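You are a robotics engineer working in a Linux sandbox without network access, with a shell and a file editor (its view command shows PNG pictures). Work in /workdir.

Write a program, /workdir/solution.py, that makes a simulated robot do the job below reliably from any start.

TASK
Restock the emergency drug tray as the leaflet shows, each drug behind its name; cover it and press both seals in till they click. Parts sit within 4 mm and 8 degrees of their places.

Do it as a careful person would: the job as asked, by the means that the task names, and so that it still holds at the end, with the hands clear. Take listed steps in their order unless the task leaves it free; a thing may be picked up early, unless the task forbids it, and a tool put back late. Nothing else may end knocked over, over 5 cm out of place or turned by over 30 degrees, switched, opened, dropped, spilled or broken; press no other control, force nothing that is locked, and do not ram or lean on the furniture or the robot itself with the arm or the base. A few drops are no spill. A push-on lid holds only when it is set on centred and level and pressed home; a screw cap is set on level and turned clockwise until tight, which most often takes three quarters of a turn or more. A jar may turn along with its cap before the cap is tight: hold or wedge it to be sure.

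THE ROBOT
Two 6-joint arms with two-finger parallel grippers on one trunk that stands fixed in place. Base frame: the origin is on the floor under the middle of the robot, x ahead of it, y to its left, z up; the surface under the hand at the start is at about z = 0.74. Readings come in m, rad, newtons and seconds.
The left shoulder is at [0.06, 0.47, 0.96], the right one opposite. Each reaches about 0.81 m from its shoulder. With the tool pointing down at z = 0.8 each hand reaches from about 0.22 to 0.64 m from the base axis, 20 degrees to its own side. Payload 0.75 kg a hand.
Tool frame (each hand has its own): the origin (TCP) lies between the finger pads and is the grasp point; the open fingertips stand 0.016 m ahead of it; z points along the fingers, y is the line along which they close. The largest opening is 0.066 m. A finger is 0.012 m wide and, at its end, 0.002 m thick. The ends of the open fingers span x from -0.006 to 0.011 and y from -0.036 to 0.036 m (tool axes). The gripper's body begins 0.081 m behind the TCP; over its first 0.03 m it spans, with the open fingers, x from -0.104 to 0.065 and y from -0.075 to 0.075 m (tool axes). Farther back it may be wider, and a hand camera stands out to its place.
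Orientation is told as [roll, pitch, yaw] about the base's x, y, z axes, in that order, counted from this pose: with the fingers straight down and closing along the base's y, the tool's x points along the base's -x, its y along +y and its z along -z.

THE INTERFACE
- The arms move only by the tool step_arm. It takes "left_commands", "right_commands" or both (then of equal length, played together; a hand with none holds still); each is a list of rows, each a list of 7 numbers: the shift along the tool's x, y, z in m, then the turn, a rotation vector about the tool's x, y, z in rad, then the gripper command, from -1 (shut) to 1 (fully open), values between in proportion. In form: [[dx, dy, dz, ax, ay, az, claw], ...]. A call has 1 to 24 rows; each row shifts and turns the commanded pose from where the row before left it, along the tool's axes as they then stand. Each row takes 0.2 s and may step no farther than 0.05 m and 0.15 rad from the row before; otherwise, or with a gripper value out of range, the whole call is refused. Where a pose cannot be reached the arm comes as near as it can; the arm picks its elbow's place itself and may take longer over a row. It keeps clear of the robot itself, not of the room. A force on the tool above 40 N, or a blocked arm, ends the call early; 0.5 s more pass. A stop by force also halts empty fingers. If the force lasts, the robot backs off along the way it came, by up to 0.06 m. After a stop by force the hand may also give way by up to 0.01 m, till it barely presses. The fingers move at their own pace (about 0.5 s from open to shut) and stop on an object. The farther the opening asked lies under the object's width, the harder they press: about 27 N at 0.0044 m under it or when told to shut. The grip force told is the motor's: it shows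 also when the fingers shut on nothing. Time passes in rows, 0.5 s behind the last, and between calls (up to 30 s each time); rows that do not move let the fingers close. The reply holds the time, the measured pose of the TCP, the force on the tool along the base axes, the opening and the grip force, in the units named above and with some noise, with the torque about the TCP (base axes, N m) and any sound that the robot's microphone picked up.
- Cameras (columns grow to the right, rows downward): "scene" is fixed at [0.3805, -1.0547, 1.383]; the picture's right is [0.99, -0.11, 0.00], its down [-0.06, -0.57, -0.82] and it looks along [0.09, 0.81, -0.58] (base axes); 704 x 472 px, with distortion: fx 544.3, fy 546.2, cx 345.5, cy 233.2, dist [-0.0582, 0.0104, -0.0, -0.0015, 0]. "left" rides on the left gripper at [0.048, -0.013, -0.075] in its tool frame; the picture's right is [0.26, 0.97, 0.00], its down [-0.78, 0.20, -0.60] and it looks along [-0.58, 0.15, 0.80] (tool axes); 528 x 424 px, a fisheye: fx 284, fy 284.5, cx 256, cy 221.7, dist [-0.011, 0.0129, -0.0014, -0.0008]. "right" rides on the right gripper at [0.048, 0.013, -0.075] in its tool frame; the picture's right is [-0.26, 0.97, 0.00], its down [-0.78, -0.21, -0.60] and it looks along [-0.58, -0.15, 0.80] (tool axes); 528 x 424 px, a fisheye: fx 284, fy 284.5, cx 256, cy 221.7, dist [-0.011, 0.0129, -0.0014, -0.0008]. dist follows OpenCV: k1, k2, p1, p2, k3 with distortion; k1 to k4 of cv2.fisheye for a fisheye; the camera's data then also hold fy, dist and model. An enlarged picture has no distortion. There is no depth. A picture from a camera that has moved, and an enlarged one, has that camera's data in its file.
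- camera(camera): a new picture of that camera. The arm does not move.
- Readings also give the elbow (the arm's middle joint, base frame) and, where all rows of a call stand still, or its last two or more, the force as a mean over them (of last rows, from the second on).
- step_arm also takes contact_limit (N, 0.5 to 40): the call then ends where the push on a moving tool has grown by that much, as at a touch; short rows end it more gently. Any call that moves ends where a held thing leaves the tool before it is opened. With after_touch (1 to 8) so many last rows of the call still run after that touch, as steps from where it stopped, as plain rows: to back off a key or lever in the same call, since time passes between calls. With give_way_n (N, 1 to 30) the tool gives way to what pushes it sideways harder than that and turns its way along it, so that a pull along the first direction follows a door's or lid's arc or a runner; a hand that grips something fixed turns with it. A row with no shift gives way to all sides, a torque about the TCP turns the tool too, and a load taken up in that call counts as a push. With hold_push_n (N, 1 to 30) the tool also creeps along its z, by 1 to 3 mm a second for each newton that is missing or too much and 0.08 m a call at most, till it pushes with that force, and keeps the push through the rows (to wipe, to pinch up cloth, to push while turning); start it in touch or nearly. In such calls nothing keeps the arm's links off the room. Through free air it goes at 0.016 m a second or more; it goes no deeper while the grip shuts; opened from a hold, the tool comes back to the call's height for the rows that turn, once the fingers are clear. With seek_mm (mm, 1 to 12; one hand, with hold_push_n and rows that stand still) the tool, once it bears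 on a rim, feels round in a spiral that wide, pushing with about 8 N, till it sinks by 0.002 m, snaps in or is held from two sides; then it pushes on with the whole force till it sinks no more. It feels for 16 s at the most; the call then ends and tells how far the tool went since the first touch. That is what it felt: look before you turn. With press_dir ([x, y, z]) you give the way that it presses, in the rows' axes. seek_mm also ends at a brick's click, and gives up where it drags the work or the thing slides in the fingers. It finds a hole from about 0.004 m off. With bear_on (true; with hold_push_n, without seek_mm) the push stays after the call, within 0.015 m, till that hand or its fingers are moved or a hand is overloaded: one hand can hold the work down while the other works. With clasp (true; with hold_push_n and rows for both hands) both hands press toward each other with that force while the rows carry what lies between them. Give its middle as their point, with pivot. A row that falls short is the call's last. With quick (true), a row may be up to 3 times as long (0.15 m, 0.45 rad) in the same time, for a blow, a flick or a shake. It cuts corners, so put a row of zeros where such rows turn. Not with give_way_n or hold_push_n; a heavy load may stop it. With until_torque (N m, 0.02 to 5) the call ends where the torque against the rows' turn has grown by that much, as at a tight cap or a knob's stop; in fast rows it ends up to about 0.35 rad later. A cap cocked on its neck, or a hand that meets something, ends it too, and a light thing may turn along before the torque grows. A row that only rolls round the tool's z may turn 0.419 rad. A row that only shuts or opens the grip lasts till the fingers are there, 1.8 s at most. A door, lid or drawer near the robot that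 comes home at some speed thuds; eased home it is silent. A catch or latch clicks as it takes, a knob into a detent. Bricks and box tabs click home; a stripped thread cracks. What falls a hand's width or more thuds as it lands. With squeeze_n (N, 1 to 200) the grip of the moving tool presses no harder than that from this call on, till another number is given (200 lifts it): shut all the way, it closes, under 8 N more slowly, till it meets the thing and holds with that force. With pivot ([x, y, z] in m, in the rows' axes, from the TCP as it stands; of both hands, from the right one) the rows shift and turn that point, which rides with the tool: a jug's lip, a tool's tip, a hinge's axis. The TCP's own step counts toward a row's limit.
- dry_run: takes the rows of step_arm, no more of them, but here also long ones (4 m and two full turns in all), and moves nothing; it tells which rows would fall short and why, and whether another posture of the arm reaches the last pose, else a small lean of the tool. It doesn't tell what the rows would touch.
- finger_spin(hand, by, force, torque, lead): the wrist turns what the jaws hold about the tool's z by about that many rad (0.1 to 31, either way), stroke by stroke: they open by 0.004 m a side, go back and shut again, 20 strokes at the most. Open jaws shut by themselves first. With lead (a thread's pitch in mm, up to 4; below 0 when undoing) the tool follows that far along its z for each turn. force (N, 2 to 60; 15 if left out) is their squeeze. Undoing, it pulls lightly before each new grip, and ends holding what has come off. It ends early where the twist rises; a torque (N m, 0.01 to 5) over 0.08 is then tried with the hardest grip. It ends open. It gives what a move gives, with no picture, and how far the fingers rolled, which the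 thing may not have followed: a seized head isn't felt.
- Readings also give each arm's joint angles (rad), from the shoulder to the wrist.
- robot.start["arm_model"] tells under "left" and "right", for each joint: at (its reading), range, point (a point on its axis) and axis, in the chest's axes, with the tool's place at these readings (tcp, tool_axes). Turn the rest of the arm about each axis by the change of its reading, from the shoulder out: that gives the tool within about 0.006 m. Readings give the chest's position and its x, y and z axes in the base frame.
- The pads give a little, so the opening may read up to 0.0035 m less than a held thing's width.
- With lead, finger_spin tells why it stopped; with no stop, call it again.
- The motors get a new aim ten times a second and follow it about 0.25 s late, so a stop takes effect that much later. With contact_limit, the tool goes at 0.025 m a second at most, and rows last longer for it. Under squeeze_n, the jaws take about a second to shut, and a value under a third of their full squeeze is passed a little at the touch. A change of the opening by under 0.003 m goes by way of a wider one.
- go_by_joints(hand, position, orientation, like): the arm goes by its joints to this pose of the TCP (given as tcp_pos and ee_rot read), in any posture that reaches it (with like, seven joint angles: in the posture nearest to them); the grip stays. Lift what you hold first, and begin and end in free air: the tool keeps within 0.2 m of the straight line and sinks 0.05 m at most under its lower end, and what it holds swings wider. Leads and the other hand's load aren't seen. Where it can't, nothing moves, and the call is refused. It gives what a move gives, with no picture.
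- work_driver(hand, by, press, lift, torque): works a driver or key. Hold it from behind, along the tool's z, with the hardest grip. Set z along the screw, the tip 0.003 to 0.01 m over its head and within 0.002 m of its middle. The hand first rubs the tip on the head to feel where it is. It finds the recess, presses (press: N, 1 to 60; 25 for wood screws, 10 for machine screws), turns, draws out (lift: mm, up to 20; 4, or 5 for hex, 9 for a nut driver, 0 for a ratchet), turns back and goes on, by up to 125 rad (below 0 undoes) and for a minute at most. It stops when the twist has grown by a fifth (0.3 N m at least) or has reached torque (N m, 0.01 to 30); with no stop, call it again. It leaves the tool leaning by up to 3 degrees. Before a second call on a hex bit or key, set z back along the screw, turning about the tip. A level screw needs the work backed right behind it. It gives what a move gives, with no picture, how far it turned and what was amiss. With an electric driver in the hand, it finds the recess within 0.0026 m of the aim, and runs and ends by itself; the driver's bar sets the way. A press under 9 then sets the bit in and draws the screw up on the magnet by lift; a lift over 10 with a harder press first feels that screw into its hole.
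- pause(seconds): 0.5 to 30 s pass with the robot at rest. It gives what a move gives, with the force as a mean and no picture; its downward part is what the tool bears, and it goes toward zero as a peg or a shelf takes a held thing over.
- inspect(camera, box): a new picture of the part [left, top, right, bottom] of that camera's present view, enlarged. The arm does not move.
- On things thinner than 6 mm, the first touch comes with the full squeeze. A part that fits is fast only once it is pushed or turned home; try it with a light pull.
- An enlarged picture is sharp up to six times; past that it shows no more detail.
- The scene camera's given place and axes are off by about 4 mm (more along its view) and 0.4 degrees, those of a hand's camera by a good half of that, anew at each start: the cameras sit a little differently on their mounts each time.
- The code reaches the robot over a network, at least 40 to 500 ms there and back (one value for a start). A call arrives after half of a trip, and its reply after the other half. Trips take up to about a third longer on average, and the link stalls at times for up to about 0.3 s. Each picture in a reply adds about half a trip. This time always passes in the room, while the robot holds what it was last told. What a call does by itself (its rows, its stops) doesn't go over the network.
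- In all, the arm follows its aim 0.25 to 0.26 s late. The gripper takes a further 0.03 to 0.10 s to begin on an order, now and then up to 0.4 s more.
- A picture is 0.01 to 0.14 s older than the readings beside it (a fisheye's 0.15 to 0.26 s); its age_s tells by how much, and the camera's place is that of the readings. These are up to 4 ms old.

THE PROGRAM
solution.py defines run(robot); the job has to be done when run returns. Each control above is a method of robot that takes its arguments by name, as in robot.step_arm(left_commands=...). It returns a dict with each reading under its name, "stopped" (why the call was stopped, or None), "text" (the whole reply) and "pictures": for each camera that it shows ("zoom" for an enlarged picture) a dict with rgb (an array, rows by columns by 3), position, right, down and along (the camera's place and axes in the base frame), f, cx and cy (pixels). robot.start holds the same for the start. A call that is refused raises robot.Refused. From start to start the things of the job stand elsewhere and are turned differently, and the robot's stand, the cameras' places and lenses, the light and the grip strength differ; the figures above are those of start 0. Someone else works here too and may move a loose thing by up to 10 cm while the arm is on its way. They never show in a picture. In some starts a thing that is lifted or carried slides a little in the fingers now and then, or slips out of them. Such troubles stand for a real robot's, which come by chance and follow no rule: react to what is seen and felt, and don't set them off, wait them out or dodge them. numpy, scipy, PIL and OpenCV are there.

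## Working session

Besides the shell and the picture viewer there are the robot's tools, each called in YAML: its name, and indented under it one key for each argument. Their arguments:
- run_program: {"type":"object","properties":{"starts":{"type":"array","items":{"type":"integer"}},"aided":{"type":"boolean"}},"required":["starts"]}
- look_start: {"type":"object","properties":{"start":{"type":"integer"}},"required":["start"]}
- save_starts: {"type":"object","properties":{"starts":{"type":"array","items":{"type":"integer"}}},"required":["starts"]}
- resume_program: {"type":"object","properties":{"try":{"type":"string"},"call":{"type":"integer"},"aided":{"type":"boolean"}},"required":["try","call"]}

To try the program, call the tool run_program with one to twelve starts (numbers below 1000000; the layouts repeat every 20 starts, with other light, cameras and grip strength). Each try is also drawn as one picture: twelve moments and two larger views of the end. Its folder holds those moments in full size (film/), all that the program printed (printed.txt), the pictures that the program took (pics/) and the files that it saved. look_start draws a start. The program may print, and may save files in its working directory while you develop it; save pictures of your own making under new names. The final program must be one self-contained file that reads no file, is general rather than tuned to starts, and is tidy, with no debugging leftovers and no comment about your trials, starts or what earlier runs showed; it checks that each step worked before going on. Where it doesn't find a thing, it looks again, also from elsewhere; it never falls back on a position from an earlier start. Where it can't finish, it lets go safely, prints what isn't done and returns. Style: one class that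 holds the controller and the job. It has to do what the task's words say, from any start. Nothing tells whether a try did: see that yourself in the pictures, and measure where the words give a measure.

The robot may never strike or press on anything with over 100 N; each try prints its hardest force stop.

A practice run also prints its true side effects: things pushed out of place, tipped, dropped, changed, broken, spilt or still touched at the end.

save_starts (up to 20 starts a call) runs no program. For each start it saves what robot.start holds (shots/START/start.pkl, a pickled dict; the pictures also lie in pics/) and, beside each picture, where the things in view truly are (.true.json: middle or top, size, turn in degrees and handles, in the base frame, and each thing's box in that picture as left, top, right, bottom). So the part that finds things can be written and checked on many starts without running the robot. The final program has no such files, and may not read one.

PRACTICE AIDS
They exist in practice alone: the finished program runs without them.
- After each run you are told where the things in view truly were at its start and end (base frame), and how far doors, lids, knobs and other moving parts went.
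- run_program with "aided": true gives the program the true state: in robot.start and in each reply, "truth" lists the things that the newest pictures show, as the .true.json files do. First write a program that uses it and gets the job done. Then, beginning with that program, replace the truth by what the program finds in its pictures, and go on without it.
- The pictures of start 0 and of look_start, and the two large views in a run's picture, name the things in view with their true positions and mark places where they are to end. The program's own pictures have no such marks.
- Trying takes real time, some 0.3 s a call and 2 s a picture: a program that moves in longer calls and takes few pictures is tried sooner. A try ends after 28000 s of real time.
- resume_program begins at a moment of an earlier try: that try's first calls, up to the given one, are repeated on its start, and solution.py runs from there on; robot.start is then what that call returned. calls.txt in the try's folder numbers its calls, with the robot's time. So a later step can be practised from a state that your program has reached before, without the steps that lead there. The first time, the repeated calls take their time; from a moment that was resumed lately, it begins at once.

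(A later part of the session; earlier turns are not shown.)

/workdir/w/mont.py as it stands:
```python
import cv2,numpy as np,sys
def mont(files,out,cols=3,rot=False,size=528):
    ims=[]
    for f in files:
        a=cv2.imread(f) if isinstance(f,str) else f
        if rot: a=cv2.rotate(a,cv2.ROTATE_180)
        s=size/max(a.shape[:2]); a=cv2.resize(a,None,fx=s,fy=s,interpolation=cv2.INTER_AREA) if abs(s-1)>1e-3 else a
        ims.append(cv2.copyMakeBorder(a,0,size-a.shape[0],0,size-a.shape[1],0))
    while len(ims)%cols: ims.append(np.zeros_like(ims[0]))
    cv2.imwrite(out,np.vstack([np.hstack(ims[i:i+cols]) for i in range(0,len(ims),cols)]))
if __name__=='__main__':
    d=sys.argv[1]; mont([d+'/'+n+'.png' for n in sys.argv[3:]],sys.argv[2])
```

```bash
cd /workdir; sed -n 330,700p src/40_ctl.py; cat w/dev.py w/exp3.py w/lg.py
```

```text
            return part_solids(Record(name=hand.load.name, pose=self.tool(hand) @ hand.hold))
        if hand.load or self.covered:
            return cover_screens(self.tool(hand) @ hand.hold if hand.load else self.cover)
        return []

    def match_tray(self, view, start, spread, reaches):
        """The tray's pose as this picture shows it, or None."""
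        outline = np.vstack([NAME_OUTLINE] + [pocket_outline(*pocket) for pocket in POCKETS if pocket not in self.stocked]
                            + [lug_outline(carry(inv(start), view.pose[:3, 3]), end) for end in {-1, 1} - self.sealed])
        screens = [body for part in self.stocked_parts() for body in part_solids(part)] + self.load_solids(view.hand)
        found = fit(view, lambda eye: outline, start, spread, reaches, screens=screens, about=frame(
            start[:3, :3], carry(start, np.clip(carry(inv(start), view.tool[:3, 3]), [-0.13, -0.09, 0], [0.13, 0.09, 0]))))
        if found.count < 40 or found.share < 0.55:
            return None
        self.tray = yawed(yaw_of(found.pose), [*found.pose[:2, 3], FOAM])
        if self.covered:
            self.cover = self.tray @ COVER_SEAT
        return found.pose

    def seek_tray(self, view):
        """Match the tray where it was last seen, or else anywhere in the picture."""
        def starts():
            if self.tray is not None:
                yield self.tray
            yield from find_pattern(view, NAME_PATCHES, FOAM, [0.48, -0.22], 0.34)

        for start in starts():
            rough = fit(view, lambda eye: NAME_OUTLINE, start, LOOSELY, (20, 14, 9, 6))
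            pose = self.match_tray(view, rough.pose, LOOSELY, (6, 4, 3)) if rough.count > 60 else None
            if pose is not None:
                return pose
        return None

    def find_tray(self):
        for x, y, heading in ((0.47, -0.26, 0.1), (0.47, -0.14, 0.7), (0.47, -0.38, -0.3)):
            self.view_from(self.right, np.array([x, y, FOAM]), heading, 0.15, 0.30)
            if self.seek_tray(self.look(self.right)) is not None:
                return
        raise RuntimeError("the tray is not to be seen")

    def standing_in(self, view, name, depth):
        """The parts of this name that the picture shows upright, outside the tray."""
        found = []
        for start in spot(view, name, standing_poses(name)):
            match = fit(view, outline_for(name), start, [4, 4, depth, 0.3, 0.3, 0.01 if SHAPES[name].is_round else 10],
                        (9, 6, 4, 3))
            place = match.pose[:3, 3]
            on_tray = gaps(np.r_[place[:2], TABLE + MM], tray_solids(self.tray)) < 0
            if match.share > (0.7 if name == "seal" else 0.6) and match.count > 30 and place[0] < 0.72 and not on_tray \
                    and all(np.linalg.norm(place - part.pose[:3, 3]) > 15 * MM for part in found):
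                found.append(Record(name=name, pose=yawed(yaw_of(match.pose), place), share=match.share))
        return found

    def note(self, view, depth):
        """Enter the parts that the picture shows in the list of loose ones; gives their entries."""
        entries = []
        for part in (part for name in dict.fromkeys(self.wanted()) for part in self.standing_in(view, name, depth)):
            known = [old for old in self.loose if np.linalg.norm((old.pose - part.pose)[:2, 3]) < 14 * MM]
            if not known:
                self.loose.append(part)
                entries.append(part)
            elif known[0].name == part.name:
                turn = yaw_of(known[0].pose if SHAPES[part.name].is_round else part.pose)
                known[0].pose = yawed(turn, part.pose[:3, 3])
                entries.append(known[0])
        return entries

    def wanted(self):
        return [pocket[0] for pocket in POCKETS if pocket not in self.stocked] + ["seal"] * (2 - len(self.sealed))

    def survey(self):
        """Look over the table until all the parts that are still wanted have been seen."""
        self.loose, self.relay, wanted = [], None, self.wanted()
        for side, (x, y), heading, tilt in STATIONS:
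            self.view_from(self.hands[side], np.array([x, y, BOARD + 40 * MM]), heading, tilt, 0.27)
            view = self.look(self.hands[side], around([x, y, BOARD + 40 * MM], 0.1))
            self.note(view, 1)
            if all(sum(part.name == name for part in self.loose) >= wanted.count(name) for name in wanted):
                return

    def match_load(self, hand, view):
        """Find how the load now sits between the fingers."""
        outline_of, pad = hand.load.outline_of, view.tool @ frame(at=PAD)
        spread, best = [3, 0.5, 3, 0.6, 5, 0.6], None
        for x, z, pitch in [(0, 0, 0)] + [(x, z, pitch) for x in (0, -4, 4) for z in (0, 5, 10, 15) for pitch in (0, -12, 12)]:
            start = pad @ twist([x * MM, 0, z * MM, 0, pitch * DEG, 0]) @ inv(pad) @ view.tool @ hand.hold
            found = fit(view, outline_of, start, spread, (16, 10, 6, 4, 3), about=pad)
            if best is None or found.count > best.count:
                best = found
            if best.share > 0.7:
                break
        if best.share < 0.45:
            raise RuntimeError(f"the {hand.load.name} cannot be made out between the fingers")
        hand.hold = inv(view.tool) @ best.pose

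    # ------------------------------------------------------------ choosing how to hold things

    def obstacles(self, near, without=None):
        parts = [part for part in self.loose + self.stocked_parts()
                 if part is not without and np.linalg.norm((part.pose - near)[:2, 3]) < 0.2]
        solids = [body for part in parts for body in part_solids(part)] + [solid(np.eye(4), 9, 9, 0, BOARD)]
        return solids + (cover_solids(self.cover) if self.cover is not None else [])

    def effort(self, hand, tool, points, solids):
        """How awkward a pose of the tool is; endless where it is out of reach or too near something."""
        wrist = carry(tool, WRIST)
        arm = wrist - hand.chain.points[1]
        reach = max(np.linalg.norm(arm), np.linalg.norm(arm + (self.ceiling + 30 * MM - tool[2, 3]) * UP))
        roll = abs(wrap(heading_of(tool) - self.azimuth(hand, wrist)))
        if not 0.22 < reach < REACH or roll > 2.75:
            return np.inf
        room = gaps(carry(tool, points), solids).min()
        return np.inf if room < 2 * MM else (4 * MM / room) ** 2 + 0.1 * roll + ramp(reach, REACH - 0.02, REACH) * 0.3

    def best_goal(self, hand, hold, width, goals):
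        """Of the poses at which a part may be left, the easiest with this hold, and its effort."""
        points, solids = gripper_points(width + 7 * MM), self.obstacles(goals[0][1])
        return min(((extra + self.effort(hand, goal @ inv(hold), points, solids), goal) for extra, goal in goals),
                   key=lambda entry: entry[0])

    def best_hold(self, hand, part, goals):
        """The easiest hold that takes the part from where it stands to one of the goals, and its effort."""
        shape, is_seal = SHAPES[part.name], part.name == "seal"
        points, solids = gripper_points(shape.length + 13 * MM), self.obstacles(part.pose, part) + tray_solids(self.tray)
        turns = np.arange(-180, 180, 10) * DEG if shape.is_round else [0.0]
        options = [(np.inf, None)]
        for tilt in np.arange(0.075, 0.95 if is_seal else 0.7, 0.075):
            holds = [inv(aimed(np.pi / 2 + turn, tilt, shape.grip * UP) @ frame(at=-PAD)) for turn in turns]
            costs = [self.effort(hand, part.pose @ inv(hold), points, solids) + 0.1 * turn ** 2 * (not is_seal)
                     for hold, turn in zip(holds, turns)]
            if np.isfinite(min(costs)):
                hold = holds[np.argmin(costs)]
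                cost = min(costs) + self.best_goal(hand, hold, shape.length, goals)[0] + 3 * (tilt - 0.25) ** 2
                options.append((cost, hold))
        return min(options, key=lambda entry: entry[0])

    def best_pick(self, name, goals):
        """The effort, hand and part with which one of this name is best taken to one of the goals."""
        return min(((self.best_hold(hand, part, goals)[0], hand, part) for hand in self.hands.values()
                    for part in self.loose if part.name == name), key=lambda entry: entry[0])

    def on_tray(self, goals):
        return [(extra, self.tray @ goal) for extra, goal in goals]

    @staticmethod
    def spun(pose, cost_of_turn):
        return [(cost_of_turn * abs(turn), pose @ yawed(turn)) for turn in np.arange(-180, 180, 10) * DEG]

    # ------------------------------------------------------------ handling parts

    def fetch(self, name, goals):
        """Get a part into a hand that can leave it at one of the goals, by way of the table if need be."""
        for _ in range(3):
            if not any(part.name == name for part in self.loose):
                raise RuntimeError(f"no {name} is to be seen")
            cost, hand, part = self.best_pick(name, goals)
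            if cost < 1.8 or name == "seal":
                self.pick(hand, part, goals)
                return hand
            spots = self.free_spots()
            _, hand, part = self.best_pick(name, spots)
            self.pick(hand, part, spots)
            self.set_down(hand, spots)
        raise RuntimeError(f"no hand can take the {name} to its place")

    def pick(self, hand, part, goals):
        shape = SHAPES[part.name]
        hand.opening = shape.length + 13 * MM
        for _ in range(3):
            cost, hold = self.best_hold(hand, part, goals)
            if not np.isfinite(cost):
                raise RuntimeError(f"there is no way to take the {part.name}")
            self.travel(hand, part.pose @ inv(hold))
            view, before = self.look(hand, around(carry(part.pose, shape.height * UP), 55 * MM)), part.pose
            if not any(entry is part for entry in self.note(view, 2)):
                raise RuntimeError(f"the {part.name} is no longer where it was")
            if np.linalg.norm((part.pose - before)[:2, 3]) < 7 * MM:
                break
        grasp = part.pose @ inv(hold)
        self.reach_down(hand, grasp, shape.height - shape.grip + 8 * MM)
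        load = Record(name=part.name, outline_of=outline_for(part.name, True), foot=shape.foot, margin=0)
        self.seize(hand, load, part.pose, shape.length)
        self.loose = [other for other in self.loose if other is not part]
        self.go(hand, raised(self.tool(hand), 12 * MM - shape.foot), stride=7 * MM)

    def reach_down(self, hand, grasp, clear):
        self.go(hand, self.aloft(hand, raised(grasp, clear + 8 * MM)), raised(grasp, clear + 8 * MM), stride=20 * MM)
        self.home_in(hand, raised(grasp, clear), PAD, 1.2 * MM, 3)
        self.glide(hand, grasp, 7 * MM)

    def seize(self, hand, load, pose, width):
        self.grip(hand, 0)
        if not -4 * MM < self.gap(hand) - width < 2 * MM:
            self.grip(hand, width + 10 * MM)
            raise RuntimeError(f"the fingers did not close on the {load.name}")
        load.held = self.gap(hand)
        hand.load, hand.hold = load, inv(self.tool(hand)) @ pose
        hand.hold[:3, 3] -= np.array([0, carry(hand.hold, carry(inv(hand.hold), PAD) * UP)[1], 0])

    def release(self, hand):
        held, hand.load = hand.load.held, None
        self.grip(hand, held + 8 * MM)

    def look_at_load(self, hand, *points):
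        pose = self.tool(hand) @ hand.hold
        size = 40 * MM if hand.load.name in SHAPES else 110 * MM
        return self.look(hand, np.vstack([around(carry(pose, hand.load.foot * UP), size),
                                          carry(self.tool(hand), [[0, 0, -30 * MM]]), *points]))

    def set_down(self, hand, goals):
        """Stand the load on the table."""
        name = hand.load.name
        goal = self.easiest(hand, goals)
        self.travel(hand, goal @ inv(hand.hold))
        self.go(hand, raised(goal, 12 * MM) @ inv(hand.hold), stride=20 * MM, wait=2)
        self.match_load(hand, self.look_at_load(hand))
        self.go(hand, raised(goal, -2 * MM) @ inv(hand.hold), stride=5 * MM)
        part = Record(name=name, pose=yawed(yaw_of(goal), [*(self.tool(hand) @ hand.hold)[:2, 3], TABLE]))
        self.release(hand)
        self.loose.append(part)
        self.rise(hand)
        return part

    def free_spots(self):
        """Poses on bare table that both hands reach."""
        middle = np.array([0.34, -0.11, TABLE])
        if self.relay is None:
            self.view_from(self.left, middle, -1.1, 0.45, 0.25)
            view = self.look(self.left, around(middle, 0.11))
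            self.note(view, 1)
            colours, places = top_view(view, middle, TABLE, 0.12, 3 * MM)
            bare = cv2.medianBlur((likeness(to_hsv(colours), BOARD_BLUE) < 0.5).astype(np.uint8), 3)
            self.relay = places, cv2.distanceTransform(bare, cv2.DIST_L2, 3) * 3 * MM
        places, room = self.relay
        solids = tray_solids(self.tray) + [body for part in self.loose for body in part_solids(part)]
        room = np.minimum(np.minimum(room + 15 * MM, gaps(places + 5 * MM * UP, solids)), 50 * MM)
        room = np.where(places[..., 0] > 0.303, room - 0.15 * np.linalg.norm(places - [0.3, -0.09, TABLE], axis=2), -1)
        return self.spun(yawed(-np.pi / 2, places.reshape(-1, 3)[room.argmax()]), 0.2)

    def insert(self, hand, goals, depth, entry, clear):
        """Lower the load into the tray until it is entry deep; gives the goal it goes to and the tool's pose there.

        The goals are poses in the tray's frame, and they lie depth below the mouth.
        """
        foot = hand.load.foot * UP
        for _ in range(5):
            goal = inv(self.tray) @ self.easiest(hand, self.on_tray(goals))
            self.travel(hand, self.tray @ goal @ inv(hand.hold))
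            view = self.look_at_load(hand, around((self.tray @ goal)[:3, 3], 70 * MM))
            self.match_load(hand, view)
            tray = self.match_tray(view, self.tray, [4, 4, 2, 0.5, 0.5, 1.5], (16, 10, 6, 4, 3))
            if tray is None:
                self.find_tray()
                continue
            goal = inv(self.tray) @ self.easiest(hand, self.on_tray(goals))
            self.go(hand, self.aloft(hand, tray @ goal @ inv(hand.hold)),
                    raised(tray @ goal, depth + clear + 5 * MM) @ inv(hand.hold), stride=15 * MM, wait=2)
            view = self.look_at_load(hand)
            self.match_load(hand, view)
            closer = self.match_tray(view, tray, [1.5, 1.5, 1, 0.2, 0.2, 0.2], (10, 6, 4, 3))
            seat = (tray if closer is None else closer) @ goal @ inv(hand.hold)
            self.home_in(hand, raised(seat, depth + clear), carry(hand.hold, foot), 0.7 * MM, 5)
            self.glide(hand, raised(seat, depth - entry))
            if (self.tool(hand) - seat)[2, 3] < depth - entry + 3 * MM:
                return goal, seat
        raise RuntimeError(f"the {hand.load.name} does not go into its place")

    def easiest(self, hand, goals):
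        cost, goal = self.best_goal(hand, hand.hold, hand.load.held, goals)
        if not np.isfinite(cost):
            raise RuntimeError(f"the {hand.load.name} cannot be put in its place as it is held")
        return goal

    def stock(self, pocket):
        name, x, y = pocket
        slot = shift(x * MM, y * MM, -POCKET_DEPTH)
        goals = self.spun(slot, 0.15) if SHAPES[name].is_round else [(0.0, slot)]
        hand = self.fetch(name, self.on_tray(goals))
        goal, seat = self.insert(hand, goals, POCKET_DEPTH, 7 * MM, 2.5 * MM)
        self.glide(hand, raised(seat, -MM))
        self.release(hand)
        self.stocked[pocket] = goal
        self.rise(hand)

    # ------------------------------------------------------------ the cover

    def match_cover(self, view, starts, spread):
        for start in starts:
            found = fit(view, cover_outline, start, spread, (24, 16, 10, 6, 4, 3))
            if found.count > 60 and found.share > 0.55:
                return found.pose
        return None

    def find_cover(self):
        for x, y, heading in ((0.44, -0.575, -0.2), (0.44, -0.48, 0.0), (0.42, -0.66, -0.5), (0.54, -0.57, 0.3)):
            self.view_from(self.right, np.array([x, y, BOARD + COVER_HEIGHT]), heading, 0.1, 0.27)
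            view = self.look(self.right, around([x, y, BOARD + COVER_HEIGHT], 0.17))
            pose = self.match_cover(view, spot_cover(view, [x, y]), [15, 15, 4, 0.5, 0.5, 8])
            if pose is not None:
                self.cover = yawed(wrap(yaw_of(pose), np.pi), pose[:3, 3])
                return
        raise RuntimeError("the cover is not to be seen")

    def pick_cover(self):
        hand, hold = self.right, inv(aimed(0, 0.1, 12 * MM * UP) @ frame(at=-PAD))
        hand.opening = 34 * MM
        self.travel(hand, raised(self.cover, 50 * MM) @ inv(hold))
        view = self.look(hand, around(self.cover[:3, 3], 75 * MM))
        pose = self.match_cover(view, [self.cover], [4, 4, 2, 0.5, 0.5, 2])
        if pose is None:
            raise RuntimeError("the cover is no longer where it was")
        self.cover = yawed(yaw_of(pose), pose[:3, 3])
        self.reach_down(hand, self.cover @ inv(hold), 20 * MM)
        load = Record(name="cover", outline_of=cover_outline, foot=-COVER_HEIGHT, margin=25 * MM)
        self.seize(hand, load, self.cover, 14 * MM)
        self.cover = None
        self.go(hand, raised(self.tool(hand), 25 * MM), stride=7 * MM)

    def put_cover(self):
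        hand, skirt = self.right, COVER_HEIGHT - COVER_SEAT[2, 3]
        self.find_cover()
        self.pick_cover()
        _, seat = self.insert(hand, [(0.0, COVER_SEAT), (0.0, COVER_SEAT @ yawed(np.pi))], skirt, 10 * MM, 4 * MM)
        self.glide(hand, raised(seat, -8 * MM))
        self.release(hand)
        self.covered, self.cover, self.ceiling = True, self.tray @ COVER_SEAT, FOAM + 105 * MM
        self.rise(hand)

    # ------------------------------------------------------------ the seals

    def put_seal(self, end):
        goals = self.spun(shift(end * LUG, 0, SEAL_SEAT + 8 * MM), 0)
        hand = self.fetch("seal", self.on_tray(goals))
        goal, seat = self.insert(hand, goals, 12 * MM, 10 * MM, 2.5 * MM)
        self.glide(hand, raised(seat, -2 * MM))
        self.release(hand)
        self.rise(hand)

    def press_seal(self, end):
        top = SEAL_SEAT + SHAPES["seal"].height
        points, solids = gripper_points(0), cover_solids(self.cover)

        def pressing(place, heading, tilt):
            return aimed(heading, tilt, place) @ shift(-(4 + 4 * ramp(tilt, 0, 0.05)) * MM, 0, -TIP)

        place = carry(self.tray, [end * (LUG + MM), 0, top])
        cost, hand, tool = min(((self.effort(hand, tool, points, solids) + 8 * tilt, hand, tool)
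                                for hand in self.hands.values() for tilt in np.arange(0, 0.9, 0.05)
                                for tool in (pressing(place, heading, tilt) for heading in np.arange(-180, 180, 10) * DEG)),
                               key=lambda entry: entry[0])
        hand.opening = 0
        self.travel(hand, tool)
        self.look(hand, around(place, 40 * MM))
        self.reach_down(hand, raised(tool, 4 * MM), 20 * MM)
        for force in (5, 10, 15, 20, 25, 30):
            if "click" in self.bear_down(hand, force)["text"]:
                break
        self.go(hand, raised(tool, 20 * MM), stride=9 * MM)
        self.rise(hand, 2)
        self.look(hand, around(place, 40 * MM))
        self.sealed.add(end)


import pickle, time, functools, traceback
np.set_printoptions(linewidth=220, suppress=True, precision=2)
_fit = fit
FITS = []
def fit(view, outline_of, start, spread, reaches=(8, 4, 3), about=None, screens=()):
    f = _fit(view, outline_of, start, spread, reaches, about, screens); FITS.append(f); return f
def mm(p): return (np.asarray(p)*1e3).round(1)
def tw(a, b): e = untwist(inv(a) @ b); return f"{mm(e[:3])} {(e[3:]/DEG).round(1)}"
class Dev(Restocker):
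    n = 0; calls = 0; log = []; T0 = time.time()
    out = open('out.txt', 'w')
    def say(self, *a): print(f"[{self.calls:3d} t{self.state['t']:.0f} v{self.n}]", *a, flush=True, file=self.out)
    def view_of(self, hand, picture):
        v = super().view_of(hand, picture); self.n += 1; self.calls += picture is not hand.lens
        p = dict(picture); p['rgb'] = cv2.imencode('.png', np.asarray(p['rgb']))[1]
        pickle.dump(dict(picture=p, pose=v.pose, gain=hand.gain, side=hand.side, tool=v.tool, angles=v.angles, state={k: x for k, x in self.state.items() if k not in ('pictures', 'truth')}, model=hand.model, mount=hand.mount, hold=hand.hold if hand.load else None, load=hand.load and hand.load.name,
                         opening=self.state[hand.side + '_opening'], tray=self.tray, cover=self.cover, stocked=dict(self.stocked), loose=[(q.name, q.pose) for q in self.loose]), open(f'v{self.n:03d}.pkl', 'wb'))
        return v
    def take(self, reply):
        r = super().take(reply); self.calls += reply is not self.robot.start
        self.log.append(dict({k: v for k, v in reply.items() if k not in ('pictures', 'truth')}, call=self.calls,
            **{s: dict(q=h.angles.copy(), cmd=h.command.copy(), tool=self.tool(h), lag=h.lag.copy(), lead=h.lead.copy()) for s, h in self.hands.items()}))
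        extra = [l for l in reply.get('text', '').split('\n') if l and not l.startswith(('t:', 'left_', 'right_', 'chest', 'left joints allow', 'right joints allow'))]
        if reply.get('stopped') or extra: self.say('NOTE', reply.get('stopped'), extra)
        return r
    def done(self):
        pickle.dump(self.log, open('log.pkl', 'wb')); self.say('real', round(time.time()-self.T0), 'cpu', round(time.process_time()))
    def solve_models(self, sights):
        r = super().solve_models(sights); self.say('sight', sights[-1].hand.side, FITS[-1].count, round(FITS[-1].share, 2), 'res', round(r, 1)); return r
    def calibrate(self):
        super().calibrate()
        for h in self.hands.values(): self.say(h.side, h.model[:6]/DEG, mm(h.model[6:9]), h.model[9:12]/DEG, mm(h.model[12:15]), h.model[15:]/DEG, 'seat', tw(np.eye(4), h.given_mount @ inv(h.mount)))
        self.say('tray', mm(self.tray[:3, 3]), round(yaw_of(self.tray)/DEG, 1))
    def survey(self):
        super().survey(); self.say('survey', ' '.join(f"{p.name[:4]}{(p.pose[:3,3]*1e3).round().astype(int).tolist()}" for p in self.loose))
    def home_in(self, hand, goal, point, *a):
        c = len(self.log)
        try: super().home_in(hand, goal, point, *a)
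        finally: self.say('  home', *[mm(carry(l[hand.side]['tool'], point) - carry(goal, point)) for l in self.log[c:]])
    def glide(self, hand, goal, *a, **k):
        r = super().glide(hand, goal, *a, **k); p = carry(hand.hold, hand.load.foot*UP) if hand.load else PAD
        self.say('  glide', mm(carry(self.tool(hand), p) - carry(goal, p)), 'F', self.state[hand.side+'_contact_force']); return r
    def match_load(self, hand, view):
        h = hand.hold; n = len(FITS)
        try: super().match_load(hand, view)
        finally: f = max(FITS[n:], key=lambda f: f.count); self.say('  load', len(FITS)-n, f.count, round(f.share, 2), tw(h, hand.hold))
    def match_tray(self, view, start, spread, reaches):
        r = super().match_tray(view, start, spread, reaches); f = FITS[-1]
        if spread is not LOOSELY: self.say('  tray', f.count, round(f.share, 2), tw(start, f.pose))
        return r
    def seize(self, hand, load, pose, width):
        t = self.tool(hand); super().seize(hand, load, pose, width)
        self.say('seize', hand.side, load.name, mm(pose[:3, 3]), 'tilt', round(np.arccos(-t[2, 2]), 2), 'head', round(heading_of(t), 2), 'gap', mm(self.gap(hand)), 'moved', mm((self.tool(hand)-t)[:3, 3]))
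    def insert(self, hand, goal, *a):
        r = super().insert(hand, goal, *a); self.say('inserted', hand.load.name, 'head', round(heading_of(self.tool(hand)), 2)); return r
    def bear_down(self, hand, force):
        t = self.tool(hand); r = super().bear_down(hand, force); self.say('  bear', force, 'moved', mm((self.tool(hand)-t)[:3, 3]), 'at', mm(carry(inv(self.tray) @ self.tool(hand), [.006, 0, TIP])), 'F', self.state[hand.side+'_contact_force']); return r
    def match_cover(self, view, starts, spread):
        r = super().match_cover(view, starts, spread); f = FITS[-1]; self.say('  cover', f.count, round(f.share, 2), mm(f.pose[:3, 3]), (Rotation.from_matrix(f.pose[:3,:3]).as_euler('xyz')/DEG).round(1)); return r
    def scene(self, name, X, half):
        v = make_view(self.robot.start['pictures']['scene'], 1, self.given_pose(self.robot.start['pictures']['scene'])); p = project(v, np.array(X))
        r = self.robot.inspect(camera='scene', box=[int(x) for x in (*(p-half), *(p+half))])['pictures']['zoom']; self.calls += 1; pickle.dump(r, open(name+'.pkl', 'wb'))
def run(robot):
    d = Dev(robot); R = d.right
    try:
        d.calibrate(); d.survey()
        for p in (POCKETS[0], POCKETS[7]): d.stock(p)
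        d.put_cover(); d.scene('s1', d.tray[:3, 3], 90)
        d.survey()
        for end in (-1, 1):
            d.put_seal(end); d.scene(f'a{end}', carry(d.tray, [end*LUG, 0, .02]), 30); d.press_seal(end); d.scene(f'b{end}', carry(d.tray, [end*LUG, 0, .02]), 30)
    except Exception: traceback.print_exc(file=d.out)
    finally: d.done()
exec(open('w/lib.py').read())
run,side,a,b=sys.argv[1],sys.argv[2],int(sys.argv[3]),int(sys.argv[4])
np.set_printoptions(precision=1)
for l in pickle.load(open(f'runs/{run}/log.pkl','rb')):
    if a<=l['call']<=b:
        r=l[side]; T=r['tool']; print(l['call'],l['t'],carry(T,PAD)*1e3,Rotation.from_matrix(T[:3,:3]@DOWNWARD).as_euler('xyz')/DEG,'cmd-read',(r['cmd'][:3,3]-l[side+'_tcp_pos'])*1e3,l[side+'_contact_force'],l[side+'_wrist_torque'],l[side+'_opening'],l[side+'_finger_force'],l['stopped'] or '')
```

```bash
cd /workdir; cat w/lib.py; ls runs/012_start1 runs/012_start1/film; cat runs/012_start1/out.txt | cut -c1-230
```

```text
import sys,json,pickle,time,glob,os
sys.path.insert(0,'w')
exec(''.join(open(f).read() for f in sorted(glob.glob('src/[123]*.py'))))
from mont import mont
np.set_printoptions(linewidth=200,suppress=True,precision=2)
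def lv(run,n):
    d=pickle.load(open(f'runs/{run}/v{n:03d}.pkl','rb'))
    if d['picture']['rgb'].ndim<3: d['picture']['rgb']=cv2.imdecode(d['picture']['rgb'],1)
    v=make_view(d['picture'],d['gain'],d['pose'])
    for k in d:
        if k not in ('picture','pose'): setattr(v,k+'_'*(k=='model'),d[k])
    v.picture=d['picture']
    return v
def bgr(v): return np.ascontiguousarray(v.rgb[...,::-1])
def dots(im,v,X,col=(0,255,0),r=10):
    for p in project(v,X):
        if abs(p).max()<2000: cv2.circle(im,(int(p[0]*16),int(p[1]*16)),r,col,-1,cv2.LINE_AA,4)
    return im
def show(v,outline_of,pose,im=None):
    im=bgr(v) if im is None else im
    o=placed(pose,outline_of(carry(inv(pose),v.pose[:3,3]))); t,n,g,vis=find_edges(v,o,3); r=((project(v,o[:,:3])-t)*n).sum(1); g&=abs(r)<1.2
    dots(im,v,o[g,:3]); dots(im,v,o[~g&vis,:3],(255,0,255)); return im
def dimfit(views, make, p0, sig, reaches=(8,5,3,3), per_view=0.5e-3):
    """make(p, eye_world, k) -> world outline. Each view also gets a free small shift."""
    p0=np.array(p0,float); n=len(p0); x=np.zeros(n+3*len(views)); sig=np.r_[sig,[per_view]*(3*len(views))]
    def outl(x,k,counts=None):
        v=views[k]; o=make(p0+x[:n]*sig[:n], v.pose[:3,3], k).copy(); o[:,:3]+=x[n+3*k:n+3*k+3]*per_view; return o
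    for reach in reaches:
        F=[]
        for k,v in enumerate(views):
            o=outl(x,k); t,nn,g,vis=find_edges(v,o,reach); F.append((t,nn,g,len(o)))
        def res(x):
            r=[]
            for k,v in enumerate(views):
                o=outl(x,k); t,nn,g,L=F[k]
                assert len(o)==L
                r.append((((project(v,o[:,:3])-t)*nn).sum(1))[g])
            return np.r_[np.concatenate(r)/0.5, x]
        s=least_squares(res,x,loss='cauchy',f_scale=max(1,reach/2)); x=s.x
    r=res(x)[:-len(x)]*0.5
    cov=np.linalg.inv(s.jac.T@s.jac)
    print('n',len(r),'in',(abs(r)<1).sum(),'rms',np.sqrt(np.mean(r[abs(r)<1.5]**2)).round(2))
    return p0+x[:n]*sig[:n], np.sqrt(np.diag(cov))[:n]*sig[:n], [outl(x,k) for k in range(len(views))]
def showo(v,o,im=None):
    im=bgr(v) if im is None else im
    t,n,g,vis=find_edges(v,o,3); r=((project(v,o[:,:3])-t)*n).sum(1); g&=abs(r)<1.2
    dots(im,v,o[g,:3]); dots(im,v,o[~g&vis,:3],(255,0,255)); return im
def narc(m,r,tone,a,b,n=24,sign=1,up=None):
    an=a+(b-a)*(np.arange(n)+.5)/n; o=np.c_[np.cos(an),np.sin(an),np.zeros(n)]
    return edge(np.asarray(m)+r*o,np.cross(UP,o),sign*o if up is None else up,tone)
def nline(a,b,out,tone,n=10):
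    a,b=np.array(a,float),np.array(b,float); return edge(a+(b-a)*((np.arange(n)+.5)/n)[:,None],unit(b-a),out,tone)
def ncyl(c,eye,r,lo,hi,tone,parts):
    e=eye-np.r_[c[:2],0]; tw=np.arctan2(e[1],e[0]); h=np.arccos(min(r/np.hypot(*e[:2]),1)); P=[]; c=np.r_[c[:2],0]
    if 'top' in parts: P.append(narc(c+hi*UP,r,tone,tw+h,tw+2*np.pi-h))
    if 'foot' in parts: P.append(narc(c+lo*UP,r,tone,tw-h*.9,tw+h*.9,up=-UP))
    if 'brim' in parts: P.append(narc(c+hi*UP,r,tone,tw-h*.9,tw+h*.9,up=UP))
    if 'sides' in parts:
        for a in (tw-h,tw+h):
            o=np.array([np.cos(a),np.sin(a),0]); P.append(nline(c+r*o+lo*UP,c+r*o+hi*UP,o,tone,6))
    return np.vstack(P)
def ray(v,px):
    f=(np.array(px,float)-v.centre)/v.focal
    if v.model=='fisheye':
        r=np.linalg.norm(f); a=r
        for _ in range(10): a=r/fisheye_gain(a,v.dist)
        d=np.r_[f/r*np.sin(a),np.cos(a)]
    else: d=unit(np.r_[f,1])
    return v.pose[:3,:3]@d
def tri(*vp):
    A=np.zeros((3,3)); b=np.zeros(3)
    for v,p in vp:
        d=ray(v,p); M=np.eye(3)-np.outer(d,d); A+=M; b+=M@v.pose[:3,3]
    X=np.linalg.solve(A,b); return X,[np.linalg.norm(project(v,X)-p).round(1) for v,p in vp]
def onz(v,p,z):
    d=ray(v,p); return v.pose[:3,3]+d*(z-v.pose[2,3])/d[2]
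def start_view(s,side):
    st=pickle.load(open(f'shots/{s}/start.pkl','rb')); pic=st['pictures'][side]
    T=frame(Rotation.from_euler('xyz',st[side+'_ee_rot']).as_matrix()@DOWNWARD,st[side+'_tcp_pos'])
    P=frame(Rotation.from_matrix(np.array([pic['right'],pic['down'],pic['along']]).T).as_matrix(),pic['position'])
    v=make_view(pic,white_balance(pic['rgb']),P); v.tool=T; v.opening=st[side+'_opening']; return v
runs/012_start1:
calls.txt
film
film.png
log.pkl
out.txt
pics
printed.txt
s1.pkl
solution.py
v001.pkl
v002.pkl
v003.pkl
v004.pkl
v005.pkl
v006.pkl
v007.pkl
v008.pkl
v009.pkl
v010.pkl
v011.pkl
v012.pkl
v013.pkl
v014.pkl
v015.pkl
v016.pkl
v017.pkl
v018.pkl
v019.pkl
v020.pkl
v021.pkl
v022.pkl
v023.pkl
v024.pkl
v025.pkl
v026.pkl

runs/012_start1/film:
00_0s.png
01_12s.png
02_32s.png
03_44s.png
04_57s.png
05_79s.png
06_90s.png
07_109s.png
08_126s.png
09_141s.png
10_170s.png
11_190s.png
[  0 t0 v1] sight right 897 0.93 res 0.0
[  3 t6 v2] sight right 927 0.96 res 0.4
[  5 t9 v3] sight right 941 0.95 res 0.7
[  7 t12 v4] sight right 929 0.95 res 0.7
[  9 t15 v5] sight right 883 0.95 res 1.1
[ 12 t22 v6] sight left 946 0.95 res 1.1
[ 14 t25 v7] sight left 915 0.94 res 1.1
[ 16 t28 v8] sight left 610 0.91 res 1.1
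[ 18 t31 v9] sight left 782 0.9 res 1.1
[ 18 t31 v9] left [-0.63 -0.25  0.21  1.06  1.98  1.95] [ 0.4  0.2 -0.7] [ 0.07  0.2  -0.02] [-0.6 -0.6 -0. ] [ 0.03 -0.04 -0.01] seat [ 0.8 -1.4  0.8] [ 0.1 -0.2  0.1]
[ 18 t31 v9] right [ 1.04 -0.17  0.33 -2.49 -0.39 -6.86] [-0.4 -0.2 -0.1] [-0.18 -0.09  0.02] [-0.7  0.7  0.1] [ 0.14 -0.07 -0.02] seat [ 1.2  0.  -1.4] [ 0.2 -0.3 -0.2]
[ 18 t31 v9] tray [ 473.9 -273.8  774. ] -86.4
[ 22 t39 v11] survey gluc[499, 53, 745] gluc[500, 128, 744] magn[570, 52, 746] nalo[381, 81, 742] nalo[436, 26, 739] amio[434, 137, 747] amio[325, -27, 744] lido[325, 81, 740] lido[381, 27, 744] adre[325, 27, 744] adre[381, -26, 7
[ 28 t55 v12]   home [ 3.  -0.5  0.3] [ 0.1 -1.1 -1.8]
[ 29 t57 v12]   glide [-0.  -0.1  0.3] F [-0.3, -0.2, 1.9]
[ 30 t58 v12] seize right glucose [500.3  52.5 745.8] tilt 0.6 head 0.88 gap 40.9 moved [-0.4  0.2 -1. ]
[ 34 t63 v13]   load 1 122 0.92 [-1.   0.5  0.3] [1.4 1.8 0. ]
[ 34 t63 v13]   tray 101 1.0 [-0.  -0.7  0.4] [-0.1 -0.   0.1]
[ 36 t66 v14]   load 1 128 0.97 [ 0.  0. -0.] [ 0. -0.  0.]
[ 36 t66 v14]   tray 110 1.0 [0.  0.5 0.1] [ 0.2 -0.1 -0.1]
[ 38 t70 v14]   home [ 1.3 -0.2  1.5] [-0.   0.5  1.2]
[ 39 t70 v14]   glide [-0.6  0.5  0.7] F [1.7, 0.9, 2.2]
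[ 39 t70 v14] inserted glucose head 0.95
[ 40 t72 v14]   glide [-0.4  1.2  1.2] F [0.0, 0.2, 3.3]
[ 48 t87 v15]   home [ 2.6 -2.4  0.1] [ 1.9 -0.9  0.4] [ 0.8 -0.3 -0. ]
[ 49 t88 v15]   glide [ 1.4 -0.5 -0.4] F [1.8, 0.3, 2.9]
[ 50 t89 v15] seize right amiodarone [322.6 -27.3 746.3] tilt 0.3 head 0.7 gap 22.8 moved [ 0.1  0.2 -0.9]
[ 54 t95 v16]   load 1 77 0.86 [-0.7  0.  -0. ] [-0.2  0.7 -0. ]
[ 54 t95 v16]   tray 673 0.99 [0.  0.  0.3] [ 0. -0.  0.]
[ 56 t97 v17]   load 1 75 0.87 [0.  0.  0.1] [ 0.1 -0.1  0. ]
[ 56 t97 v17]   tray 371 0.98 [ 0.1 -0.1  0.1] [-0.  0. -0.]
[ 58 t101 v17]   home [1.4 1.1 2.1] [-0.5  0.4 -0.1]
[ 59 t102 v17]   glide [-0.4  0.6  0.3] F [1.8, 0.4, 2.7]
[ 59 t102 v17] inserted amiodarone head 0.76
[ 60 t104 v17]   glide [-0.   0.6  1.4] F [-0.3, -1.3, 4.3]
[ 64 t109 v18]   cover 318 0.96 [ 477.4 -597.3  827.8] [ 0.3 -0.1  3.8]
[ 66 t112 v19]   cover 269 0.92 [ 477.2 -597.6  827.7] [0.5 0.  3.9]
[ 69 t117 v19]   home [ 0.1  2.7 -0.9] [ 0.5  0.8 -2. ]
[ 70 t118 v19]   glide [-0.1  1.6 -0.6] F [1.5, -0.2, 1.6]
[ 71 t119 v19] seize right cover [ 477.2 -597.6  827.7] tilt 0.1 head 0.07 gap 14.8 moved [-0.1 -0.1 -0.4]
[ 75 t126 v20]   load 1 170 0.71 [ 0.1 -0.5  0.4] [-0.5 -0.3  0.2]
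[ 75 t126 v20]   tray 538 0.68 [ 0.   0.2 -0.1] [-0.1  0.1 -0. ]
[ 77 t129 v21]   load 1 169 0.72 [ 0.  0. -0.] [ 0. -0. -0.]
[ 77 t129 v21]   tray 358 0.75 [ 0.  -0.1  0.4] [ 0. -0.  0.]
[ 82 t138 v21]   home [-0.3 -0.8 -0.7] [ 0.6 -1.  -0.1] [-1.   0.7 -0.6] [ 0.8  0.7 -0.5] [-1.1 -0.8 -0.3]
[ 83 t140 v21]   glide [-0.1  0.9 -0.2] F [1.0, 0.0, -0.4]
[ 83 t140 v21] inserted cover head 1.63
[ 84 t141 v21]   glide [0.3 1.9 8.4] F [-0.2, -2.1, 15.1]
[ 92 t153 v23] survey gluc[498, 126, 744] magn[567, 50, 746] nalo[379, 80, 742] nalo[433, 24, 739] amio[433, 135, 747] lido[323, 80, 740] lido[378, 26, 743] adre[323, 27, 744] adre[433, 81, 747] adre[378, -28, 744] atro[378, 135, 
[ 99 t172 v24]   home [ 2.9 -2.3 -1.2] [1.1 0.9 0.2] [-1.2 -0.4  0.1]
[100 t173 v24]   glide [-0.7  0.6  1.1] F [0.7, 0.1, 1.8]
[101 t174 v24] seize right seal [495.3 -24.6 770.6] tilt 0.3 head 0.7 gap 14.8 moved [-0.3 -0.9 -0.9]
[105 t182 v25]   load 1 54 0.93 [ 0.5 -0.2 -0.2] [-2.3 -1.8 -0. ]
[105 t182 v25]   tray 338 0.6 [0.1 0.8 0.4] [ 0.1 -0.1 -0. ]
[107 t185 v26]   load 37 32 0.68 [-0.6  0.6  1.3] [4.4 3.5 0. ]
[107 t185 v26]   tray 271 0.78 [-0.   0.2 -0. ] [ 0.  -0.   0.1]
[109 t190 v26]   home [ 4.5  8.4 16.6] [-5.5 11.2 -0.8]
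Traceback (most recent call last):
  File "solution.py", line 1355, in run
    d.put_seal(end); d.scene(f'a{end}', carry(d.tray, [end*LUG, 0, .02]), 30); d.press_seal(end); d.scene(f'b{end}', carry(d.tray, [end*LUG, 0, .02]), 30)
    ~~~~~~~~~~^^^^^
  File "solution.py", line 1255, in put_seal
    goal, seat = self.insert(hand, goals, 12 * MM, 10 * MM, 2.5 * MM)
                 ~~~~~~~~~~~^^^^^^^^^^^^^^^^^^^^^^^^^^^^^^^^^^^^^^^^^
  File "solution.py", line 1339, in insert
    r = super().insert(hand, goal, *a); self.say('inserted', hand.load.name, 'head', round(heading_of(self.tool(hand)), 2)); return r
  File "solution.py", line 1183, in insert
    self.home_in(hand, raised(seat, depth + clear), carry(hand.hold, foot), 0.7 * MM, 5)
    ~~~~~~~~~~~~^^^^^^^^^^^^^^^^^^^^^^^^^^^^^^^^^^^^^^^^^^^^^^^^^^^^^^^^^^^^^^^^^^^^^^^^
  File "solution.py", line 1322, in home_in
    try: super().home_in(hand, goal, point, *a)
         ~~~~~~~~~~~~~~~^^^^^^^^^^^^^^^^^^^^^^^
  File "solution.py", line 779, in home_in
    raise RuntimeError(f"something is in the {hand.side} hand's way")
RuntimeError: something is in the right hand's way
[109 t190 v26] real 281 cpu 30
```

```bash
cd /workdir; cat runs/012_start0/out.txt | cut -c1-230 | tail -50; cat w/plan.py
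```

```text
[ 52 t93 v15]   home [ 5.5 -1.8  2. ] [0.6 1.7 1.6] [-1.4  0.8  0.3]
[ 53 t94 v15]   glide [-2.1  0.9  0.9] F [0.6, 0.9, 3.0]
[ 54 t95 v15] seize right amiodarone [322.4 -26.6 746.1] tilt 0.3 head 0.71 gap 22.7 moved [ 0.5 -0.2 -0.2]
[ 58 t101 v16]   load 1 81 0.89 [0.5 1.1 0. ] [ 2.  -1.4 -0. ]
[ 58 t101 v16]   tray 672 0.99 [ 0.4 -0.1  0.3] [-0.   0.  -0.1]
[ 60 t103 v17]   load 1 80 0.88 [0.2 0.2 0.1] [ 0.4 -0.3 -0. ]
[ 60 t103 v17]   tray 372 0.96 [-0.3  0.  -0.2] [-0.  0.  0.]
[ 62 t107 v17]   home [1.2 1.9 0.8] [-0.1  0.1  0.6]
[ 63 t108 v17]   glide [ 0.   0.7 -0.1] F [0.3, -1.7, 2.4]
[ 63 t108 v17] inserted amiodarone head 0.56
[ 64 t109 v17]   glide [-0.4  0.9  0.9] F [0.1, -1.6, 5.1]
[ 68 t115 v18]   cover 340 0.98 [ 437.1 -575.9  828.5] [  -0.4    0.3 -178.5]
[ 70 t117 v19]   cover 269 0.92 [ 437.6 -576.1  828.2] [0.4 0.  1.4]
[ 73 t122 v19]   home [ 1.1  3.9 -0.4] [ 0.4  1.2 -1. ]
[ 74 t123 v19]   glide [ 0.   1.2 -0.3] F [0.7, -1.4, 2.8]
[ 75 t124 v19] seize right cover [ 437.6 -576.1  828.2] tilt 0.11 head 0.04 gap 15.0 moved [ 0.  -0.4 -0.7]
[ 79 t130 v20]   load 1 170 0.71 [-0.1 -0.3 -0.2] [-0.3 -0.3  0.3]
[ 79 t130 v20]   tray 544 0.69 [ 0.4 -0.2  0.2] [-0.  0. -0.]
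[ 81 t133 v21]   load 1 171 0.72 [-0.  0.  0.] [-0. -0.  0.]
[ 81 t133 v21]   tray 366 0.8 [-0.2  0.1  0.1] [-0.  0. -0.]
[ 86 t142 v21]   home [-0.5 -2.5 -2.4] [ 2.4 -0.6 -0.3] [-0.4  1.7  0.5] [ 1.4 -0.2  0. ] [0.1 0.9 0.5]
[ 87 t144 v21]   glide [-0.4  0.6 -0.2] F [1.1, 0.5, -0.3]
[ 87 t144 v21] inserted cover head 1.44
[ 88 t145 v21]   glide [1.8 1.4 8. ] F [-0.2, -1.8, 14.5]
[ 96 t157 v23] survey gluc[498, 127, 744] magn[567, 51, 746] nalo[378, 81, 743] nalo[433, 26, 739] amio[432, 136, 746] lido[323, 81, 740] lido[378, 27, 743] adre[323, 28, 744] adre[378, -27, 744] adre[432, 82, 747] atro[378, 136, 
[101 t168 v24]   home [-0.1 -2.9  0.9] [-0.3  0.8  0.8]
[102 t169 v24]   glide [-0.3  0.6 -0.2] F [-8.6, 11.0, 4.1]
[103 t170 v24] seize left seal [561.9 -23.7 769.6] tilt 0.82 head -0.17 gap 14.8 moved [-0.  -1.2  0.8]
[107 t176 v25]   load 1 53 0.85 [-0.1 -2.3  2. ] [1.9 0.3 0. ]
[107 t176 v25]   tray 485 0.8 [ 0.2 -0.9 -0.4] [-0.1 -0.  -0.2]
[109 t180 v26]   load 1 53 0.84 [-0.  -0.2  0.1] [ 0.3 -0.1  0. ]
[109 t180 v26]   tray 326 0.92 [-0.2 -0.2  0.1] [-0.  0.  0.]
[111 t183 v26]   home [-0.5  2.9 -1.3] [ 0.1 -0.4 -0.5]
[112 t184 v26]   glide [ 3.5 -5.3 11.5] F [-8.4, 11.2, 6.3]
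Traceback (most recent call last):
  File "solution.py", line 1355, in run
    d.put_seal(end); d.scene(f'a{end}', carry(d.tray, [end*LUG, 0, .02]), 30); d.press_seal(end); d.scene(f'b{end}', carry(d.tray, [end*LUG, 0, .02]), 30)
    ~~~~~~~~~~^^^^^
  File "solution.py", line 1255, in put_seal
    goal, seat = self.insert(hand, goals, 12 * MM, 10 * MM, 2.5 * MM)
                 ~~~~~~~~~~~^^^^^^^^^^^^^^^^^^^^^^^^^^^^^^^^^^^^^^^^^
  File "solution.py", line 1339, in insert
    r = super().insert(hand, goal, *a); self.say('inserted', hand.load.name, 'head', round(heading_of(self.tool(hand)), 2)); return r
  File "solution.py", line 1168, in insert
    goal = inv(self.tray) @ self.easiest(hand, self.on_tray(goals))
                            ~~~~~~~~~~~~^^^^^^^^^^^^^^^^^^^^^^^^^^^
  File "solution.py", line 1192, in easiest
    raise RuntimeError(f"the {hand.load.name} cannot be put in its place as it is held")
RuntimeError: the seal cannot be put in its place as it is held
[112 t184 v26] real 277 cpu 29
exec(open('solution.py').read())
import json
class Rb: pass
for s in range(20):
    r=Rb(); r.start=pickle.load(open(f'shots/{s}/start.pkl','rb')); d=Restocker(r)
    T=json.load(open(__import__('glob').glob(f'shots/{s}/pics/*scene.true.json')[0])); T=T if isinstance(T,list) else T.get('things',T)
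    t=[x for x in T if 'tray' in x['name']][0]
    d.tray=yawed(t['yaw']*DEG,[*t['centre'][:2],FOAM]); d.cover=d.tray@COVER_SEAT; d.covered=True; d.ceiling=FOAM+.105
    d.loose=[Record(name='seal',pose=yawed(-np.pi/2,[x,-.023,.769])) for x in (.5,.568)]; o=f'{s} {mm(d.tray[:2,3])} {yaw_of(d.tray)/DEG:.0f}'
    for end in (-1,1):
        g=d.on_tray(d.spun(shift(end*LUG,0,SEAL_SEAT+8*MM),0)); c,h,p=d.best_pick('seal',g)
        if np.isfinite(c):
            hold=d.best_hold(h,p,g)[1]; G=d.best_goal(h,hold,.016,g)[1]@inv(hold); o+=f' | {h.side} c{c:.2f} x{p.pose[0,3]} tilt{np.arccos(-G[2,2]):.2f} head{heading_of(G)/DEG:.0f} q{d.angles_for(h,G).round(1)}'; d.loose=[q for q in d.loose if q is not p]
        else: o+=' | none'
    print(o)
```

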